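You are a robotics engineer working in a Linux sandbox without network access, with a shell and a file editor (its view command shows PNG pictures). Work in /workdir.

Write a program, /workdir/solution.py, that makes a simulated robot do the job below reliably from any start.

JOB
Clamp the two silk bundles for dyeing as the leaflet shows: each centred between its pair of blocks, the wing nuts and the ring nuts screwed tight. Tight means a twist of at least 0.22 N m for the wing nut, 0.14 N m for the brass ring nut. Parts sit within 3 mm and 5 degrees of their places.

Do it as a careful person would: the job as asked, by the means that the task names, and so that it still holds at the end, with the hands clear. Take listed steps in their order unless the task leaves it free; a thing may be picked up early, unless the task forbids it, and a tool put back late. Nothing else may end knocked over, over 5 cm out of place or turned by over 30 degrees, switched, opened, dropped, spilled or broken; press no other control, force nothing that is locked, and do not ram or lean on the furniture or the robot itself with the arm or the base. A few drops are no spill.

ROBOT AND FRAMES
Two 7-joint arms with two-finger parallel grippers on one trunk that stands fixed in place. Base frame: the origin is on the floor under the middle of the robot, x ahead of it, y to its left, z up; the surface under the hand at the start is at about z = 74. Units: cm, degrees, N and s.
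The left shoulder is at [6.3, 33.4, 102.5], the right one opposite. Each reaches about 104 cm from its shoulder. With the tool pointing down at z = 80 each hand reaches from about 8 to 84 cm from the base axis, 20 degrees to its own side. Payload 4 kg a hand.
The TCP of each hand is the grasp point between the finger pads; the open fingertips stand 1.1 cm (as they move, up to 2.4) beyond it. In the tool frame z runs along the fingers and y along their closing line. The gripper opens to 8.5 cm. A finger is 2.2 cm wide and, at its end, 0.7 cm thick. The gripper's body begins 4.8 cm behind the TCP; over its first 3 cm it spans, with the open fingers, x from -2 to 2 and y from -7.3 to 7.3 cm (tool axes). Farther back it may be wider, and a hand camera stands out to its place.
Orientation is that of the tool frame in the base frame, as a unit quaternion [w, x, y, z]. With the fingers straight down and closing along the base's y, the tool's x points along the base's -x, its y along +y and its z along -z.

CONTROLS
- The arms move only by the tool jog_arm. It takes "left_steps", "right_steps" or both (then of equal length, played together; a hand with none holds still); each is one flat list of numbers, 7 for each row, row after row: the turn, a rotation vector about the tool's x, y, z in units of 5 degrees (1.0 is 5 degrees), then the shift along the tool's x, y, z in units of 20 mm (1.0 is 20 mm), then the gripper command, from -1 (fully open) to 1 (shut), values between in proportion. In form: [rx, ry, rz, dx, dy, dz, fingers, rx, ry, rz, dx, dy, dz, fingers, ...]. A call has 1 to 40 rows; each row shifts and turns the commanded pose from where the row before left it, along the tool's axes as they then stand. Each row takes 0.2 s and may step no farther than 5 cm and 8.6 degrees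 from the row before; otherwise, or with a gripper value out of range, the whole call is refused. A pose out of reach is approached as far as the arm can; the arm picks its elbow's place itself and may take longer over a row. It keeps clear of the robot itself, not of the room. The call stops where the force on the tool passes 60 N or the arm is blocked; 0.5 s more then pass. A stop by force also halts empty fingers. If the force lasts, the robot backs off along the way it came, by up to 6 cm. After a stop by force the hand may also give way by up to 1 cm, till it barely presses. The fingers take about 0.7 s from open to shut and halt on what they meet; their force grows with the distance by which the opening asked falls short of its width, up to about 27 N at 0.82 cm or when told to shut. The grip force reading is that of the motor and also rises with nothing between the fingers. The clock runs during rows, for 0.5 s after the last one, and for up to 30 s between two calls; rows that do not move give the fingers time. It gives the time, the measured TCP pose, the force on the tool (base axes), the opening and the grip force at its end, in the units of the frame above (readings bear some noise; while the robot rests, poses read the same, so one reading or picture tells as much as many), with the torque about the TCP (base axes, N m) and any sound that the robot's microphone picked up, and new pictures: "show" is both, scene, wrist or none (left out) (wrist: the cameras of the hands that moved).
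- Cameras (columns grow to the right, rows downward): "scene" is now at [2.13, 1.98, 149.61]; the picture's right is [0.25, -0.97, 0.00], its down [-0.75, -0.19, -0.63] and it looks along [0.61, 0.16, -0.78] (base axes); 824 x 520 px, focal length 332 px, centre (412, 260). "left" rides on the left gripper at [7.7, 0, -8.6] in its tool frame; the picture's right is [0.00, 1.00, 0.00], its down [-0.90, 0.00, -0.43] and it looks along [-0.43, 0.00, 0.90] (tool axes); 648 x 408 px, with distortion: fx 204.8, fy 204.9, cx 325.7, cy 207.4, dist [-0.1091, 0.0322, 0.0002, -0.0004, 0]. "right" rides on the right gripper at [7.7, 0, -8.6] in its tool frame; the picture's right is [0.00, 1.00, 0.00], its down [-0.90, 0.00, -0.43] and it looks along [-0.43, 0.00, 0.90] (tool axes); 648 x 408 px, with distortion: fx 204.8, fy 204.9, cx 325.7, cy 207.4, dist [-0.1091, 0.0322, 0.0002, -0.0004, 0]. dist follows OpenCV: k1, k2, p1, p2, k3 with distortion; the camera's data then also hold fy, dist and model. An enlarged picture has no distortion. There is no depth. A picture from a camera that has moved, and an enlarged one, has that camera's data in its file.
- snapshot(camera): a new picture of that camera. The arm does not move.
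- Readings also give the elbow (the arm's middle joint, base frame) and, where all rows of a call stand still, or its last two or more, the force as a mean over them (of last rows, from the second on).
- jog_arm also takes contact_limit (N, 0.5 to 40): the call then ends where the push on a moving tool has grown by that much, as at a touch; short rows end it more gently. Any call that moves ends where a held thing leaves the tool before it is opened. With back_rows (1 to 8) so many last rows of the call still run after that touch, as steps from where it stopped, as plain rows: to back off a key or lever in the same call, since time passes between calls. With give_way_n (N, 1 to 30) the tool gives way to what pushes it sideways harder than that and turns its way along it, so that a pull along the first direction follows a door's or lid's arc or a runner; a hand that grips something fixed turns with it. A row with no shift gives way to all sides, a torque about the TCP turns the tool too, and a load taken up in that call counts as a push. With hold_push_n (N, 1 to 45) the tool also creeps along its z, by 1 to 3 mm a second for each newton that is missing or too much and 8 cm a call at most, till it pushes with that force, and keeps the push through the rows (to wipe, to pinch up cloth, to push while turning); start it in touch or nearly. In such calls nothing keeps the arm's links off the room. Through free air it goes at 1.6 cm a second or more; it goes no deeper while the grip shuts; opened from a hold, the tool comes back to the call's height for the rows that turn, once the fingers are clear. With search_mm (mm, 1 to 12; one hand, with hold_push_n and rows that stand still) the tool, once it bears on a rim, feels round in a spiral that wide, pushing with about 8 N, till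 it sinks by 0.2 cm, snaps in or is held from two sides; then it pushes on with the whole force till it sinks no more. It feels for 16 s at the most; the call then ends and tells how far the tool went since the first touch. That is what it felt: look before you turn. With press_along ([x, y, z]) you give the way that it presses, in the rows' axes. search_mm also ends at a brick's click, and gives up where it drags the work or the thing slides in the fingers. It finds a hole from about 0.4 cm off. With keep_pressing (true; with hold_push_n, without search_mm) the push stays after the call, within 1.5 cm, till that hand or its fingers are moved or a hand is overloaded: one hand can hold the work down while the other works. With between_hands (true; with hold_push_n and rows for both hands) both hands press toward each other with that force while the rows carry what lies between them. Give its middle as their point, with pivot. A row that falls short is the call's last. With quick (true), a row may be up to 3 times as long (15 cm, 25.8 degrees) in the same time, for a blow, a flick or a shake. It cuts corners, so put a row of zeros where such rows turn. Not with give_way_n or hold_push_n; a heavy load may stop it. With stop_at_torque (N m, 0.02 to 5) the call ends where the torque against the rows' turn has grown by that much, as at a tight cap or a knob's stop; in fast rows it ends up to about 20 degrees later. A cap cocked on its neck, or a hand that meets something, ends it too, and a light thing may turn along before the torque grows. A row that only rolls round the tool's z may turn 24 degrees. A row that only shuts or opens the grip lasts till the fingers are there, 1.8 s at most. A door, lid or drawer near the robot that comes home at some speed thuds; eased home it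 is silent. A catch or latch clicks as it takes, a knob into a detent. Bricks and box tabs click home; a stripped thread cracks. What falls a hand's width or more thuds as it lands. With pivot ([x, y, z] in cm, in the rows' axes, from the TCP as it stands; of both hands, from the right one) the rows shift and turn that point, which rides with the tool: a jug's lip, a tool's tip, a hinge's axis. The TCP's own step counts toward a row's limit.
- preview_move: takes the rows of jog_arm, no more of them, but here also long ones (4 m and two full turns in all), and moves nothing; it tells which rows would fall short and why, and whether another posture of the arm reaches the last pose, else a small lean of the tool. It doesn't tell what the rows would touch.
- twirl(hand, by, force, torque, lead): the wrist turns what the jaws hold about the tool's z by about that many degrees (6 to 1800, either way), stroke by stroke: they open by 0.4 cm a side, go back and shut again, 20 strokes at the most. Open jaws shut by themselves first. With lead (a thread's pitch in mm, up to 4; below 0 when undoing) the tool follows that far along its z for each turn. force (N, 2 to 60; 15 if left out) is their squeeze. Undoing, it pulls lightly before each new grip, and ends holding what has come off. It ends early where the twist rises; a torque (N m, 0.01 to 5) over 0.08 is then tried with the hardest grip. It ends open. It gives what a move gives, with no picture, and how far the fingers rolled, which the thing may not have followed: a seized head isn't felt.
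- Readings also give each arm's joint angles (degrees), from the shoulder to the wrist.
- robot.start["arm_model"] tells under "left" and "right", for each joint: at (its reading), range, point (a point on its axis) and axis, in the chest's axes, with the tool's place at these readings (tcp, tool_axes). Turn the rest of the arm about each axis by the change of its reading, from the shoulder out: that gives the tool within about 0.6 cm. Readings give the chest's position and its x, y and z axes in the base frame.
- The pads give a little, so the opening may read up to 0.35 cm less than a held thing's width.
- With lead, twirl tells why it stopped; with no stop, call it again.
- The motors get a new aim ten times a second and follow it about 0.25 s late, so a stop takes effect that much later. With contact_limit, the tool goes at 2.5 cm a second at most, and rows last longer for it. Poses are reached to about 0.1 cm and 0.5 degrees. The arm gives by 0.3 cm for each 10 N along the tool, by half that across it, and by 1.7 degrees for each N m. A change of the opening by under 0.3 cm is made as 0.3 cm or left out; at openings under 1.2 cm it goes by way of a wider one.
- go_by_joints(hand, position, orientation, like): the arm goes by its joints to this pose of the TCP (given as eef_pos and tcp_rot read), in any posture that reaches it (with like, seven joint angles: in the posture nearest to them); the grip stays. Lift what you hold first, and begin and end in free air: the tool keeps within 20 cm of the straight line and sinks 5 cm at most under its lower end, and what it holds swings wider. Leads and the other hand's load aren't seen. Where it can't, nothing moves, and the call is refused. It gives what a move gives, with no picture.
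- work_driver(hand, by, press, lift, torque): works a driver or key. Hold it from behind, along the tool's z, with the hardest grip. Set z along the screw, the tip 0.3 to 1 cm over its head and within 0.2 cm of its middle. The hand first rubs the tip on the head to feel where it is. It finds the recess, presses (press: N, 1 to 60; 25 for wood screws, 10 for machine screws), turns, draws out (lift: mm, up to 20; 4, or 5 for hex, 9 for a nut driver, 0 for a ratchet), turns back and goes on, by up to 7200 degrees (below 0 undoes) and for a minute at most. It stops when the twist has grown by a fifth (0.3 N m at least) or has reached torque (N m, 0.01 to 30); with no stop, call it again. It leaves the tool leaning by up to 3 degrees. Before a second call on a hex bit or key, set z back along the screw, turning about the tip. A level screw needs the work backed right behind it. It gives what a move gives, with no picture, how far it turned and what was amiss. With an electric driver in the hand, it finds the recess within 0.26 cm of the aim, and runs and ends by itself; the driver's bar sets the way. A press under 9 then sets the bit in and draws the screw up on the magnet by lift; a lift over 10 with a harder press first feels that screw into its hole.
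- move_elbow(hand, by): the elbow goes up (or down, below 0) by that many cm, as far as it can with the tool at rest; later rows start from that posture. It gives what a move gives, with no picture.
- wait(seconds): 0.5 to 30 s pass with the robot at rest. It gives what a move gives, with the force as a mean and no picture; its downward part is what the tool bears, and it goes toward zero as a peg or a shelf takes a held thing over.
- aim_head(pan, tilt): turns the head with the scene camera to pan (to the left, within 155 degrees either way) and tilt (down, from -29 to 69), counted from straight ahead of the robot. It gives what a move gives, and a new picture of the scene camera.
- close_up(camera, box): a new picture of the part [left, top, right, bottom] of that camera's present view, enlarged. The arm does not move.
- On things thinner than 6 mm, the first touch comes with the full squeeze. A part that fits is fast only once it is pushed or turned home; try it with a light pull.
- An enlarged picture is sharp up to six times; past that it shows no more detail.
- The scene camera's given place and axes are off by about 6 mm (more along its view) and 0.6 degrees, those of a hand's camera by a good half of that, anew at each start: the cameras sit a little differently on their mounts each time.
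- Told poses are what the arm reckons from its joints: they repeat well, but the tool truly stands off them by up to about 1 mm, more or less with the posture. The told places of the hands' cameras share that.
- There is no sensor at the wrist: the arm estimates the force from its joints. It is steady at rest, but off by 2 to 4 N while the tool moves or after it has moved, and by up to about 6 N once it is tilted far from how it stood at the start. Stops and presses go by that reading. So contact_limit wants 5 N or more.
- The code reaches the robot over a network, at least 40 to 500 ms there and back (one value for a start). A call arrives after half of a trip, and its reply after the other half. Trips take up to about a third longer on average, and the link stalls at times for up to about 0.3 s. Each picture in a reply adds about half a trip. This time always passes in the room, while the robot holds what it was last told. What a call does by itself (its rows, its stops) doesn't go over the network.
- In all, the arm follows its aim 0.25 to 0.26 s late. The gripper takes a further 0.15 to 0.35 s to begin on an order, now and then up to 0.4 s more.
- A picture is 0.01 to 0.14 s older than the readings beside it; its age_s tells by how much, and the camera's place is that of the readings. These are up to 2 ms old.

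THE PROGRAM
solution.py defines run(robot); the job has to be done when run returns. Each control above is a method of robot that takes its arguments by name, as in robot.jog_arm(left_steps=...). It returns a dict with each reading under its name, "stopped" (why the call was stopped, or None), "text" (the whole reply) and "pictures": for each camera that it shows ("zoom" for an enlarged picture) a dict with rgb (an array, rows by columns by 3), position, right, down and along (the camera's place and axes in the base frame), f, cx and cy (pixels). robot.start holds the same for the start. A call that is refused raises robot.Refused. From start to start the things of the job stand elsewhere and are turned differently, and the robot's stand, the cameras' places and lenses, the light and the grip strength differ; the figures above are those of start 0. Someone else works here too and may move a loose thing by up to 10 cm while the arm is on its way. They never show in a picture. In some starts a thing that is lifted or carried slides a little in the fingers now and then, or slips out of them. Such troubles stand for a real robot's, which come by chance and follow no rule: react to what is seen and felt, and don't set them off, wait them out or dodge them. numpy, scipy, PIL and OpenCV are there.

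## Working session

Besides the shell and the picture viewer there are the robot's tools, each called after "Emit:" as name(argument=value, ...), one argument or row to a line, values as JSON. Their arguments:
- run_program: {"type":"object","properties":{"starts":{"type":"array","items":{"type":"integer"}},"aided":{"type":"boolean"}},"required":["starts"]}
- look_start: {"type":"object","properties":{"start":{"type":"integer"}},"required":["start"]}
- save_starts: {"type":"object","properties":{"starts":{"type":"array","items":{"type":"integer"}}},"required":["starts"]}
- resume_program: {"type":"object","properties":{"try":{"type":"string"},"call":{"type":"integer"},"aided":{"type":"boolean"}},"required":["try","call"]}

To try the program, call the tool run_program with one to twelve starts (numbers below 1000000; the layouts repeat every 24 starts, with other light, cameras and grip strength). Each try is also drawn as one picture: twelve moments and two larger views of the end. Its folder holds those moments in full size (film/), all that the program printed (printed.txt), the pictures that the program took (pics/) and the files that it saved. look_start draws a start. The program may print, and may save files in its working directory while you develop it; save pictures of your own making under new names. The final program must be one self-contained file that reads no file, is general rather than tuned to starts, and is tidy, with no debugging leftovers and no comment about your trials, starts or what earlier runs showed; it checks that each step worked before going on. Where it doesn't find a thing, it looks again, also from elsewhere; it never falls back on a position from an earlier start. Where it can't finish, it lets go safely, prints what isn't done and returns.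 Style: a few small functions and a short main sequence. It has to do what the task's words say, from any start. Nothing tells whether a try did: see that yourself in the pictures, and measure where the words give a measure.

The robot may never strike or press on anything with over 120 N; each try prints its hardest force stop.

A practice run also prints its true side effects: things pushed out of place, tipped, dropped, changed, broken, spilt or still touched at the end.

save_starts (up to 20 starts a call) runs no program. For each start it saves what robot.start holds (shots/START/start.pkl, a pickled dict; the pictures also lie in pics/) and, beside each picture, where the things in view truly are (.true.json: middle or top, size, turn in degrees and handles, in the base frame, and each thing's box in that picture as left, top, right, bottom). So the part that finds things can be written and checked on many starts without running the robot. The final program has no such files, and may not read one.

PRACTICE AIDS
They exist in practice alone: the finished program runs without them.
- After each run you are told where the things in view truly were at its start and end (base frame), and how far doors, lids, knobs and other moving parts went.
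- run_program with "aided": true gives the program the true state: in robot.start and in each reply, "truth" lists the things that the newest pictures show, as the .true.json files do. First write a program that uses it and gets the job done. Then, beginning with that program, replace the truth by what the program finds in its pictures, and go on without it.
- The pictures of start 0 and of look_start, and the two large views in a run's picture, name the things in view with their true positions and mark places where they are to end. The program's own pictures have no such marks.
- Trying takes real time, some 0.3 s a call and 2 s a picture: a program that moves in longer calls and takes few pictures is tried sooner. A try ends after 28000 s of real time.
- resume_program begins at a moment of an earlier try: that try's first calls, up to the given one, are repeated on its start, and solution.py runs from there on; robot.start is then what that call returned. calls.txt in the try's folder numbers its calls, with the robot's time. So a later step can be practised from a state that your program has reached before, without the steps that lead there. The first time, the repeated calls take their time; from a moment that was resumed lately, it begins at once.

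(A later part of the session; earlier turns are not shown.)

```bash
cd /workdir && wc -l dev/p*.py && cat dev/p1_*.py dev/p2_*.py dev/p3_*.py
```

```text
  243 dev/p1_geometry.py
  185 dev/p2_vision.py
  113 dev/p3_search.py
  180 dev/p4_arm.py
  209 dev/p5_bench.py
  170 dev/p6_plan.py
  189 dev/p7_carry.py
  191 dev/p8_nuts.py
  168 dev/p9_job.py
    4 dev/peek.py
 1652 total
"""Builds the silk dyeing clamp of the leaflet with two arms.

The head camera finds the parts; the hand cameras, calibrated on their own fingers, measure each
part before it is gripped, while it is held and after it is laid down. Lengths are in cm, angles in
degrees and poses are 4 x 4 matrices. A part's frame is at the middle of its underside, x lengthwise.
"""
import contextlib
import copy
import itertools
from collections import Counter
from dataclasses import dataclass, replace
from functools import cached_property, lru_cache

import cv2
import numpy as np
from numpy.linalg import inv, norm
from scipy.ndimage import maximum_filter
from scipy.spatial.transform import Rotation


# ---------------------------------------------------------------- geometry

def shift(x=0.0, y=0.0, z=0.0):
    pose = np.eye(4)
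    pose[:3, 3] = x, y, z
    return pose


def turn(x=0.0, y=0.0, z=0.0):
    pose = np.eye(4)
    pose[:3, :3] = Rotation.from_rotvec([x, y, z], degrees=True).as_matrix()
    return pose


def apply(pose, points):
    return np.asarray(points, float) @ pose[:3, :3].T + pose[:3, 3]


def unit(vectors):
    return vectors / (norm(vectors, axis=-1, keepdims=True) + 1e-12)


def wrap(angle, period=360):
    return (angle + period / 2) % period - period / 2


def bearing(vector):
    return np.degrees(np.arctan2(vector[1], vector[0]))


def heading(pose):
    return bearing(pose[:3, 0])


def tilt(pose):
    return np.degrees(np.arccos(np.clip(pose[2, 2], -1, 1)))


def levelled(pose):
    return shift(*pose[:3, 3]) @ turn(z=heading(pose))


def gap(one, other):
    return norm(one[:3, 3] - other[:3, 3])


def rotation_of(pose):
    return Rotation.from_matrix(pose[:3, :3]).as_rotvec(degrees=True)


def pointing_down(position, yaw, lean=0.0):
    """Tool pose with the camera's side toward yaw; lean swings the fingertips to that side."""
    return shift(*position) @ turn(z=yaw) @ turn(x=180) @ turn(y=lean)


# ---------------------------------------------------------------- shapes of the parts

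class Shape:
    """A surface made of lofts, each a stack of closed rings of points, and its edges."""

    def __init__(self, *lofts, marks=()):
        edges, triangles = [], []
        for rings in lofts:
            after = np.roll(rings, -1, axis=1)
            normals = unit(np.cross(after[1:] - rings[:-1], rings[1:] - after[:-1]))
            padded = np.concatenate([normals[:1], normals, normals[-1:]])
            edges.append(np.stack([rings, after, padded[:-1], padded[1:]], 2).reshape(-1, 4, 3))
            edges.append(np.stack([rings[:-1], rings[1:], normals, np.roll(normals, 1, 1)], 2).reshape(-1, 4, 3))
            for corner in after[:-1], rings[1:]:
                triangles.append(np.stack([rings[:-1], corner, after[1:]], 2).reshape(-1, 3, 3))
        for ring in marks:
            edges.append(np.stack([ring, np.roll(ring, -1, 0), 0 * ring + [0, 0, 1], 0 * ring], 1))
        edges = np.concatenate(edges)
        self.edges = edges[norm(edges[:, 1] - edges[:, 0], axis=1) > 1e-6]
        self.sharp = (self.edges[:, 2] * self.edges[:, 3]).sum(1) < 0.8
        self.triangles = np.concatenate(triangles)
        self.corners = self.edges[:, 0]
        self.height, self.radius = self.corners[:, 2].max(), norm(self.corners[:, :2], axis=1).max()

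    def outline(self, eye, spacing):
        """Points and directions along the creases and silhouettes that face an eye."""
        facing = ((eye - self.edges[:, :1]) * self.edges[:, 2:]).sum(2) > 0
        return sample_edges(self.edges[(facing[:, 0] != facing[:, 1]) | (self.sharp & facing.any(1))], spacing)


def sample_edges(edges, spacing):
    spans = edges[:, 1] - edges[:, 0]
    ends = np.cumsum(norm(spans, axis=1))
    along = np.arange(spacing / 2, ends[-1], spacing)
    index = np.searchsorted(ends, along)
    directions = unit(spans[index])
    return edges[index, 1] - directions * (ends[index] - along)[:, None], directions


def hidden(eye, points, triangles):
    """Which points lie behind one of the triangles as seen from the eye."""
    rays, (a, b, c) = points - eye, (triangles - eye).transpose(1, 0, 2)
    volume = (a * np.cross(b, c)).sum(1)
    weights = [rays @ (np.cross(p, q) * np.sign(volume)[:, None]).T for p, q in ((a, b), (b, c), (c, a))]
    beyond = sum(weights) * (1 - 0.15 / norm(rays, axis=1))[:, None] > np.abs(volume) + 1e-6
    return (beyond & (weights[0] > 0) & (weights[1] > 0) & (weights[2] > 0)).any(1)


def lathe(*profile, sides=24):
    angles = np.arange(sides) * 2 * np.pi / sides
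    return np.array([np.c_[r * np.cos(angles), r * np.sin(angles), np.full(sides, z)] for r, z in profile])


def prism(polygon, low, high):
    polygon = np.array(polygon, float)
    middle = 0 * polygon + polygon.mean(0)
    layers = (middle, low), (polygon, low), (polygon, high), (middle, high)
    return np.array([np.c_[ring, np.full(len(ring), z)] for ring, z in layers])


def slab(length, width, height):
    return prism(np.array([(-1, -1), (1, -1), (1, 1), (-1, 1)]) * [length / 2, width / 2], 0, height)


def circle(radius, z, x=0.0):
    return lathe((radius, z))[0] + [x, 0, 0]


def disc(radius, height, sides=24):
    return lathe((0, 0), (radius, 0), (radius, height), (0, height), sides=sides)


def fingertip(opening):
    """How far the fingertips stand beyond the TCP."""
    return np.sqrt(5.715 ** 2 - (opening / 2 - 0.6) ** 2) - 3.315


def finger_pads(opening):
    """Both pads in the tool's frame, each a layer of rubber on a plate with round corners."""
    arc = [(0.6 + 0.5 * np.sin(a), 0.5 - 0.5 * np.cos(a)) for a in np.linspace(0, np.pi / 2, 6)]
    outline = arc + [(1.1, 3.75), (-1.1, 3.75)] + [(-x, y) for x, y in arc[::-1]]
    pad = shift(y=opening / 2 + 0.025, z=fingertip(opening)) @ turn(x=-90)
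    return Shape(*[apply(turn(z=side) @ pad, prism(outline, *layer))
                   for side in (0, 180) for layer in ((0, 0.15), (0.15, 0.66))])


@dataclass(eq=False)
class Kind:
    name: str
    shape: Shape
    tint: complex            # saturation and hue, as length and angle
    clarity: float           # share of its edges that a picture usually shows
    period: int              # turn after which it looks the same; 0 for round things
    grips: tuple = ()        # the first is the proper one
    let_go: float = 0.2      # height over its place at which it is first let go
    tight: float = 0.0       # the least twist for a nut, N m

    @property
    def spins(self):
        return [turn(z=angle) for angle in range(0, 360, self.period or 15)]


@dataclass(eq=False)
class Grip:
    width: float             # between the fingers
    tips: float              # height of the fingertips over the part's underside
    offsets: tuple = (0,)    # places along the part where it may be taken
    leans: tuple = (0, 5, -5, 10, -10, 14, 18, -18, 24, 32)
    yaw: float = 0.0         # 0 closes across the part, 90 along it
    corner: float = 0.5      # how far toward the pads' lower corners a leaning hand holds it


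@dataclass(eq=False)
class Part:
    kind: Kind
    pose: np.ndarray
    screwed: float = 0.0     # how far a nut has been turned on its rod

    @property
    def corners(self):
        return apply(self.pose, self.kind.shape.corners)

    @property
    def centre(self):
        return apply(self.pose, [0, 0, self.kind.shape.height / 2])

    @property
    def triangles(self):
        return apply(self.pose, self.kind.shape.triangles)


MAT, MAT_THICKNESS, RAIL = np.array([16.0, 34.0]), 0.87, 0.8    # half depth and width; the washers lie on rails
CARD = (18, -21, -1), (18, 21, -1), (24, 21, 26), (24, -21, 26)    # the leaflet, in the mat's frame
ROD_X, ROD_TOP, PLATE, PITCH = 7.55, 15.65, 1.8, 0.125
ROD = lathe((0.38, PLATE), (0.38, ROD_TOP - 0.1), (0.3, ROD_TOP), (0, ROD_TOP), sides=16)
WING = apply(turn(x=90), prism([(0.61, 0.11), (1.02, 0.11), (2.01, 1.18), (1.94, 1.8), (1.27, 1.83),
                                (1.08, 1.73), (0.61, 1.05)], -0.19, 0.19))
COLLAR = lathe((0, 0), (0.96, 0), (0.96, 1.11), (0.58, 1.41), (0, 1.41))
EYE = apply(shift(z=2.55) @ turn(x=90),
            lathe(*[(1.21 + 0.36 * np.cos(a), 0.36 * np.sin(a)) for a in np.linspace(0.3, 0.3 + 2 * np.pi, 13)]))
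BUNDLE, SQUASH = Shape(slab(7.87, 5.7, 1.8)), 0.91    # a grip narrows the silk

BASE = Kind("clamp base", Shape(slab(20, 10, PLATE), ROD + [ROD_X, 0, 0], ROD - [ROD_X, 0, 0],
                                marks=[circle(2.65, PLATE), circle(2.86, PLATE)]), 0.03 + 0.03j, 0.45, 180)
RED = Kind("red block", Shape(disc(2.6, 1.0, 48)), 0.77 + 0.07j, 0.6, 0, (Grip(5.2, 0.25),))
YELLOW = Kind("yellow block", Shape(slab(4.6, 4.6, 1.0)), 0.56 + 0.57j, 0.6, 90, (Grip(4.6, 0.25),))
CREAM = Kind("cream bundle", BUNDLE, 0.16 + 0.15j, 0.55, 180,
             (Grip(5.4, 0.6, (0, 1, -1, 1.8, 2.5)), Grip(7.6, 0.6, yaw=90)))
PINK = Kind("pink bundle", BUNDLE, 0.3 + 0.01j, 0.52, 180, CREAM.grips)
BAR = Kind("clamp bar", Shape(slab(19, 5, 1.2), marks=[circle(0.5, 1.2, x) for x in (-ROD_X, ROD_X)]),
           0.34 + 0.23j, 0.55, 180, (Grip(5.0, 0.25, (0, 1, -1, 2, -2)),))
WASHER = Kind("washer", Shape(disc(1.215, 0.3), marks=[circle(0.445, 0.3)]), 0j, 0.33, 0,
              (Grip(2.4, -0.35), Grip(2.4, -0.12, corner=0.8)), 0.5)
WING_NUT = Kind("wing nut", Shape(disc(0.81, 1.03), WING, apply(turn(z=180), WING), marks=[circle(0.43, 1.03)]),
                0j, 0.26, 180, (Grip(1.6, 0.3), Grip(4.0, 0.5, yaw=90)), 0.7, 0.22)
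RING_NUT = Kind("ring nut", Shape(COLLAR, EYE), 0.55 + 0.5j, 0.47, 180,
                (Grip(0.7, 1.8), Grip(3.1, 1.8, yaw=90)), 0.7, 0.14)
WASHER_RAIL = Kind("rail", Shape(slab(5.4, 0.6, RAIL)), 0j, 0.0, 180)
BOARD = Kind("mat", Shape(slab(*2 * MAT, MAT_THICKNESS) - [0, 0, MAT_THICKNESS]), 0j, 0.0, 180)
NUTS = WING_NUT, RING_NUT
HARDWARE = WASHER, *NUTS
ON_RODS = BAR, *HARDWARE

# The leaflet's order, with each part's place on the base.
LEAFLET = [(kind, shift(z=z)) for kind, z in ((RED, 1.8), (CREAM, 2.8), (RED, 4.6), (BAR, 5.6),
                                              (YELLOW, 6.8), (PINK, 7.8), (YELLOW, 9.55), (BAR, 10.55))]
LEAFLET += [(kind, shift(x, 0, z)) for kind, z in ((WASHER, 11.76), (WING_NUT, 12.06), (RING_NUT, 14.73))
            for x in (-ROD_X, ROD_X)]


# ---------------------------------------------------------------- fitting shapes to pictures

def camera_pose(picture):
    pose = shift(*picture["position"])
    pose[:3, :3] = Rotation.from_matrix(np.c_[picture["right"], picture["down"], picture["along"]]).as_matrix()
    return pose


def gradients(rgb):
    smooth = cv2.GaussianBlur(np.sqrt(rgb.astype(np.float32) + 10) * 22, (0, 0), 1.0)
    return cv2.Sobel(smooth, -1, 1, 0) / 8, cv2.Sobel(smooth, -1, 0, 1) / 8


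def edge_directions(gx, gy):
    """Per pixel, the edge normal at twice its angle; its length is near 1 on any clear edge."""
    xx, yy, xy = (gx * gx).mean(2), (gy * gy).mean(2), (gx * gy).mean(2)
    return np.dstack([xx - yy, 2 * xy]) / (cv2.dilate(xx + yy, np.ones((5, 5))) + 9)[..., None]


def doubled(normals):
    return np.stack([normals[:, 0] ** 2 - normals[:, 1] ** 2, 2 * normals[:, 0] * normals[:, 1]], 1)


def lookup(image, pixels):
    return cv2.remap(image, pixels.astype(np.float32), None, cv2.INTER_LINEAR)


class View:
    """A picture without distortion and the pose of its camera."""

    def __init__(self, picture, correction=np.eye(4)):
        self.rgb, self.f, self.centre = picture["rgb"], picture["f"], np.array([picture["cx"], picture["cy"]]) - 0.5
        self.size = np.array(self.rgb.shape[1::-1])
        self.pose = camera_pose(picture) @ correction
        self.cover = []    # triangles of what rides with the camera and blocks its sight

    @cached_property
    def gradients(self):
        return gradients(self.rgb)

    @cached_property
    def directions(self):
        return edge_directions(*self.gradients)

    def project(self, points):
        local = apply(inv(self.pose), points)
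        return self.f * local[..., :2] / np.maximum(local[..., 2:], 0.1) + self.centre

    def on_plane(self, pixels, z):
        flat = (np.asarray(pixels) - self.centre) / self.f
        rays = flat @ self.pose[:3, :2].T + self.pose[:3, 2]
        return self.pose[:3, 3] + rays * (z - self.pose[2, 3]) / rays[..., 2:]

    def shows(self, points):
        pixels = self.project(points)
        return ((pixels > 4) & (pixels < self.size - 5)).all(-1)

    def normals(self, pose, points, directions):
        along = unit(self.project(apply(pose, points + 0.01 * directions)) - self.project(apply(pose, points)))
        return along[:, ::-1] * [1, -1]

    def edges_of(self, shape, pose, cover=()):
        """The shape's edge points in plain sight, in its own frame; cover lists triangles in front of it."""
        eye = apply(inv(pose), self.pose[:3, 3])
        points, directions = shape.outline(eye, 0.02)
        pixels = self.project(apply(pose, points))
        lengths = norm(self.project(apply(pose, points + 0.02 * directions)) - pixels, axis=1)
        lengths = np.cumsum(lengths * self.shows(apply(pose, points)))
        chosen = np.flatnonzero(np.diff(lengths // max(2.0, lengths[-1] / 400)))
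        triangles = np.concatenate([shape.triangles] + [apply(inv(pose), t) for t in (*self.cover, *cover)])
        chosen = chosen[~hidden(eye, points[chosen], triangles)]
        return points[chosen], directions[chosen]

    def overlooking(self, parts, mat):
        """A copy without the edges of these parts, of the fingers and of the leaflet behind the mat."""
        mask = np.ones((*self.rgb.shape[:2], 1), np.float32)
        for point in np.concatenate([apply(p.pose, self.edges_of(p.kind.shape, p.pose)[0]) for p in parts]):
            reach = int(0.35 * self.f / norm(point - self.pose[:3, 3]) + 0.8)
            cv2.circle(mask, np.round(self.project(point)).astype(int).tolist(), reach, 0, -1)
        for polygon in itertools.chain([apply(mat, CARD)], *self.cover):
            cv2.fillConvexPoly(mask, np.round(self.project(polygon)).astype(np.int32), 0)
        view = copy.copy(self)
        view.gradients, view.directions = [gradient * mask for gradient in self.gradients], self.directions * mask
        return view

    def without_greys(self):
        """A copy in which only changes of colour count as edges."""
        view, rgb = copy.copy(self), self.rgb + np.float32(120)
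        view.gradients = gradients(255 * (rgb / rgb.max(2, keepdims=True)) ** 3)
        view.directions = edge_directions(*view.gradients)
        return view

    def edge_offsets(self, pixels, normals, reach):
        """How far along each normal the best edge of that direction lies; NaN where there is none."""
        steps = np.arange(-reach - 1, reach + 1.1, 0.5)
        gx, gy = (lookup(g, pixels[:, None] + steps[:, None] * normals[:, None]) for g in self.gradients)
        nx, ny = normals.T[:, :, None, None]
        across, along = (np.sqrt((g ** 2).mean(2)) for g in (gx * nx + gy * ny, gx * ny - gy * nx))
        before, here, after = across[:, :-4], across[:, 2:-2], across[:, 4:]
        peaks = (here >= across[:, 1:-3]) & (here >= across[:, 3:-1]) & (here > 1.3) & (here > 2 * along[:, 2:-2])
        merit = peaks * np.sqrt(here) / (1 + (1.5 * steps[2:-2] / reach) ** 2)
        places = steps[2:-2] + np.clip((after - before) / np.maximum(4 * here - 2 * before - 2 * after, 1e-6), -.5, .5)
        return np.where(merit.any(1), places[np.arange(len(pixels)), merit.argmax(1)], np.nan)


class Fit:
    """The pose near a guess at which a shape's edges match those in the views.

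    spread tells how far the guess may be off, in three shifts and three turns along the axes of
    frame. support, up to 1, tells how much of the expected edges the views show.
    """

    def __init__(self, views, shape, guess, spread, frame=None, cover=(), tries=3):
        self.views, self.shape, self.cover, self.spread = views, shape, cover, np.array(spread, float)
        self.frame = shift(*guess[:3, 3]) if frame is None else frame
        self.local = inv(self.frame) @ guess
        self.pose, self.support = guess, 0.0
        if sum(len(points) for _, points, _ in self.edges(np.zeros(6))) >= 25:
            starts = [np.zeros(6)] + [self.search(np.random.default_rng(seed)) for seed in range(tries)]
            self.support, best = max((self.refine(start) for start in starts), key=lambda result: result[0])
            self.pose = self.poses(best)[0]

    def poses(self, moves):
        moves = np.atleast_2d(moves) * self.spread
        poses = np.tile(np.eye(4), (len(moves), 1, 1))
        poses[:, :3, :3], poses[:, :3, 3] = Rotation.from_rotvec(moves[:, 3:], degrees=True).as_matrix(), moves[:, :3]
        return self.frame @ poses @ self.local

    def edges(self, move):
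        found = [(view, *view.edges_of(self.shape, self.poses(move)[0], self.cover)) for view in self.views]
        return [entry for entry in found if len(entry[1])]

    def pixels(self, view, points, moves):
        poses = self.poses(moves)
        return view.project(points @ poses[:, :3, :3].transpose(0, 2, 1) + poses[:, None, :3, 3])

    def agreement(self, edges, moves, typical, least_blur):
        """For each move, how much of the edges the views show; edges of a rare direction count more."""
        total, weight = np.zeros(len(moves)), 1e-9
        for view, points, directions in edges:
            every = np.s_[::len(points) * len(moves) // 60000 + 1]
            pixels = self.pixels(view, points[every], moves)
            blur = np.clip(np.median(norm(pixels.std(0), axis=1)) / 6, least_blur, 10)
            wanted = doubled(view.normals(self.poses(typical)[0], points[every], directions[every]))
            weights = (np.maximum(wanted @ wanted.T, 0) ** 4).sum(1) ** -0.6
            found = lookup(cv2.GaussianBlur(view.directions, (0, 0), blur), pixels)
            total, weight = total + blur / least_blur * (found * wanted).sum(2) @ weights, weight + weights.sum()
        return total / weight

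    def search(self, random):
        """Narrows a cloud of trial poses on ever sharper edge maps."""
        moves = random.uniform(-1, 1, (1000, 6)) * (self.spread > 0)
        best = np.zeros(6)
        for stage in range(6):
            if stage % 2 == 0:
                edges = self.edges(best)
            elite = moves[np.argsort(-self.agreement(edges, moves, best, 1))[:25]]
            best = elite[0]
            a, b, c = elite[random.integers(0, 25, (3, 400))]
            moves = np.r_[elite, np.clip(a + 0.4 * (b - c), -1.2, 1.2)]
        return best

    def refine(self, move):
        """Pulls the edge points onto the nearest edges by robust least squares."""
        for reach in 5, 4, 3, 2, 2:
            if reach in (5, 3):
                edges = self.edges(move)
            if not edges:
                return 0.0, move
            slopes, offsets = [], []
            for view, points, directions in edges:
                normals = view.normals(self.poses(move)[0], points, directions)
                pixels = self.pixels(view, points, move + np.r_[np.zeros((1, 6)), 1e-3 * np.eye(6)])
                slopes.append(((pixels[1:] - pixels[0]) * normals).sum(2).T / 1e-3)
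                offsets.append(view.edge_offsets(pixels[0], normals, reach))
            slopes, offsets = np.concatenate(slopes), np.nan_to_num(np.concatenate(offsets), nan=1e6)
            step = np.zeros(6)
            for _ in range(4):
                weights = 1 / (1 + ((offsets - slopes @ step) * 2 / reach) ** 2) ** 2
                step = np.linalg.solve(slopes.T * weights @ slopes + 8 * np.eye(6),
                                       slopes.T * weights @ offsets - 8 * move)
            move = move + step
        return self.agreement(edges, [move], move, 0.5)[0], move


# ---------------------------------------------------------------- finding things

def tints(rgb):
    hsv = cv2.cvtColor(rgb.astype(np.float32) / 255, cv2.COLOR_RGB2HSV)
    return hsv[..., 1] * np.exp(1j * np.radians(hsv[..., 0]))


def likeness(tint, kind, glare=0.0):
    """From 0 to 1; glare tells how much a colour counts that is only half as strong."""
    plain, faded = (np.exp(-np.abs(t - kind.tint) ** 2 / (0.25 + 0.25 * abs(kind.tint)) ** 2) for t in (tint, 2 * tint))
    return np.maximum(plain, glare * faded)


def plan_view(view, middle, radius, cell):
    """The view redrawn as from above on the level of middle, and the place of each of its pixels."""
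    steps = np.arange(-int(radius / cell), int(radius / cell) + 1) * cell
    places = np.dstack(np.meshgrid(steps, steps, 0.0)) + middle
    return lookup(view.rgb, view.project(places)), places


def find_mat(view, middle):
    """The pose of the blue mat, x pointing away from the robot; None if it is not in view."""
    image, places = plan_view(view, middle, 80, 0.3)
    blue = (tints(cv2.blur(image, (3, 3))) * np.exp(-1j * np.radians(218))).real > 0.06
    count, labels = cv2.connectedComponents(blue.astype(np.uint8))
    for label in np.argsort(-np.bincount(labels[blue], minlength=count))[:min(3, count - 1)]:
        centre, sides, angle = cv2.minAreaRect(places[labels == label][:, :2].astype(np.float32))
        if np.allclose(sorted(sides), 2 * MAT, rtol=0.15):
            return shift(*centre, middle[2]) @ turn(z=wrap(angle + 90 * (sides[0] > sides[1]), 180))


def spot(view, kind, middle, radius, count):
    """The poses on the level of middle where edges and colour are most like a part of this kind."""
    cell, lift = np.clip(kind.shape.radius / 25, 0.1, 0.25), [0, 0, min(kind.shape.height, PLATE)]
    half = int((kind.shape.radius + 2) / cell)
    image, places = plan_view(view, middle + lift, radius + half * cell, cell)
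    edges = cv2.GaussianBlur(edge_directions(*gradients(image)), (0, 0), 1.3)
    poses = [turn(z=yaw) for yaw in np.arange(0, kind.period or 1, 180 * cell / kind.shape.radius)]
    scores = []
    for pose in poses:
        points, directions = view.edges_of(kind.shape, shift(*middle) @ pose)
        start, end = (view.on_plane(view.project(apply(pose, p) + middle), places[0, 0, 2])[:, :2] - middle[:2]
                      for p in (points, points + 0.01 * directions))
        within = np.abs(start).max(1) < half * cell
        columns, rows = np.round(start[within] / cell).astype(int).T + half
        template = np.zeros((2 * half + 1, 2 * half + 1, 2), np.float32)
        np.add.at(template, (rows, columns), -doubled(unit(end - start))[within] / max(len(rows), 1))
        scores.append(cv2.matchTemplate(edges, template, cv2.TM_CCORR))
    inner = np.s_[half:-half, half:-half]
    best = np.max(scores, 0) * (0.1 + cv2.blur(likeness(tints(image), kind), (19, 19))[inner])
    peaks = np.argwhere(best == maximum_filter(best, 19))
    return [shift(*places[inner][row, column] - lift) @ poses[np.argmax([score[row, column] for score in scores])]
            for row, column in peaks[np.argsort(-best[tuple(peaks.T)])[:count]]]


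def merit(view, kind, fit, glare=0.0):
    """How well edges and colour bear out a fit; about 1 for a part in plain sight."""
    mask = np.zeros(view.rgb.shape[:2], np.uint8)
    for triangle in np.round(view.project(apply(fit.pose, kind.shape.triangles))).astype(np.int32):
        cv2.fillConvexPoly(mask, triangle, 1)
    if not mask.any():
        return 0.0
    return fit.support / kind.clarity * np.quantile(likeness(tints(view.rgb[mask > 0][None]), kind, glare), 0.6)


def sightings(view, kind, middle, radius):
    """Likely parts of a kind round a point, as pairs of merit and part."""
    tip, yaw = 5 if kind is BAR else 1, 12 if kind.period else 0
    spread = [0.8, 0.8, 0.1 * tip, tip, tip, yaw] if kind is not BASE else [2, 2, 2, 1, 1, 4]
    fits = [Fit([view], kind.shape, guess, spread) for guess in spot(view, kind, middle, radius, 4)]
    found = [(merit(view, kind, fit), Part(kind, fit.pose)) for fit in fits]
    return [(score, part) for score, part in found if score > 0.6]


def strangers(views, kind, middle):
    """The points in space round middle at which the views agree best on edges of the kind's colour."""
    steps, size = np.arange(-22, 22, 0.5), min(norm([kind.shape.radius, kind.shape.height / 2]), 6)
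    points = np.stack(np.meshgrid(steps, steps, np.arange(0, ROD_TOP + 2, 0.5)), -1) + middle
    score = 0
    for view in views:
        edges = np.minimum(sum((gradient ** 2).mean(2) for gradient in view.gradients) / 60, 1)
        edges *= cv2.dilate(likeness(tints(cv2.blur(view.rgb, (3, 3))), kind, 0.8), np.ones((5, 5)))
        density = cv2.GaussianBlur(edges, (0, 0), 0.75 * size * view.f / norm(middle - view.pose[:3, 3]))
        score += np.sqrt(lookup(density, view.project(points).reshape(len(steps), -1, 2))).reshape(points.shape[:3])
    peaks = score == maximum_filter(score, (9, 9, 21))
    return points[peaks][np.argsort(-score[peaks])[:2]]


def fit_any_way_up(views, kind, centre):
    """The pose of a part near a point, whichever way it has come to rest."""
    def fit(pose, share):
        spread = share * np.r_[np.array([0.4, 0.4, 0.8]) * kind.shape.radius, 35, 35, 35]
        return Fit(views, kind.shape, pose, spread, shift(*Part(kind, pose).centre), tries=1)

    turns = [(0, 0, yaw) for yaw in range(0, kind.period or 1, 45)]
    turns += list(Rotation.random(60 if kind in NUTS else 24, 0).as_rotvec(degrees=True))
    fits = [fit(shift(*centre) @ turn(*angles) @ shift(z=-kind.shape.height / 2), 1.0) for angles in turns]
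    for count in 8, 3:
        fits = sorted(fits, key=lambda one: -one.support)[:count]
        fits += [fit(one.pose, 0.7) for one in fits]
    pose = max(fits, key=lambda one: one.support).pose
    return pose @ shift(z=kind.shape.height) @ turn(x=180) if tilt(pose) > 90 and kind not in NUTS else pose


def fit_at_rest(views, part, cover):
    """A closer fit of a part found any way up; it is taken to be level unless a slant fits clearly better."""
    pivot, shape, yaw = shift(*part.centre), part.kind.shape, 8 * (part.kind.period > 0)
    level = pivot @ turn(z=heading(part.pose)) @ shift(z=-shape.height / 2)
    slanted = Fit(views, shape, part.pose, [0.4, 0.4, 0.8, 15, 15, 15], pivot, cover)
    flat = Fit(views, shape, level, [0.4, 0.4, 0.8, 0, 0, yaw], pivot, cover)
    return slanted if slanted.support > 1.15 * flat.support else flat
```

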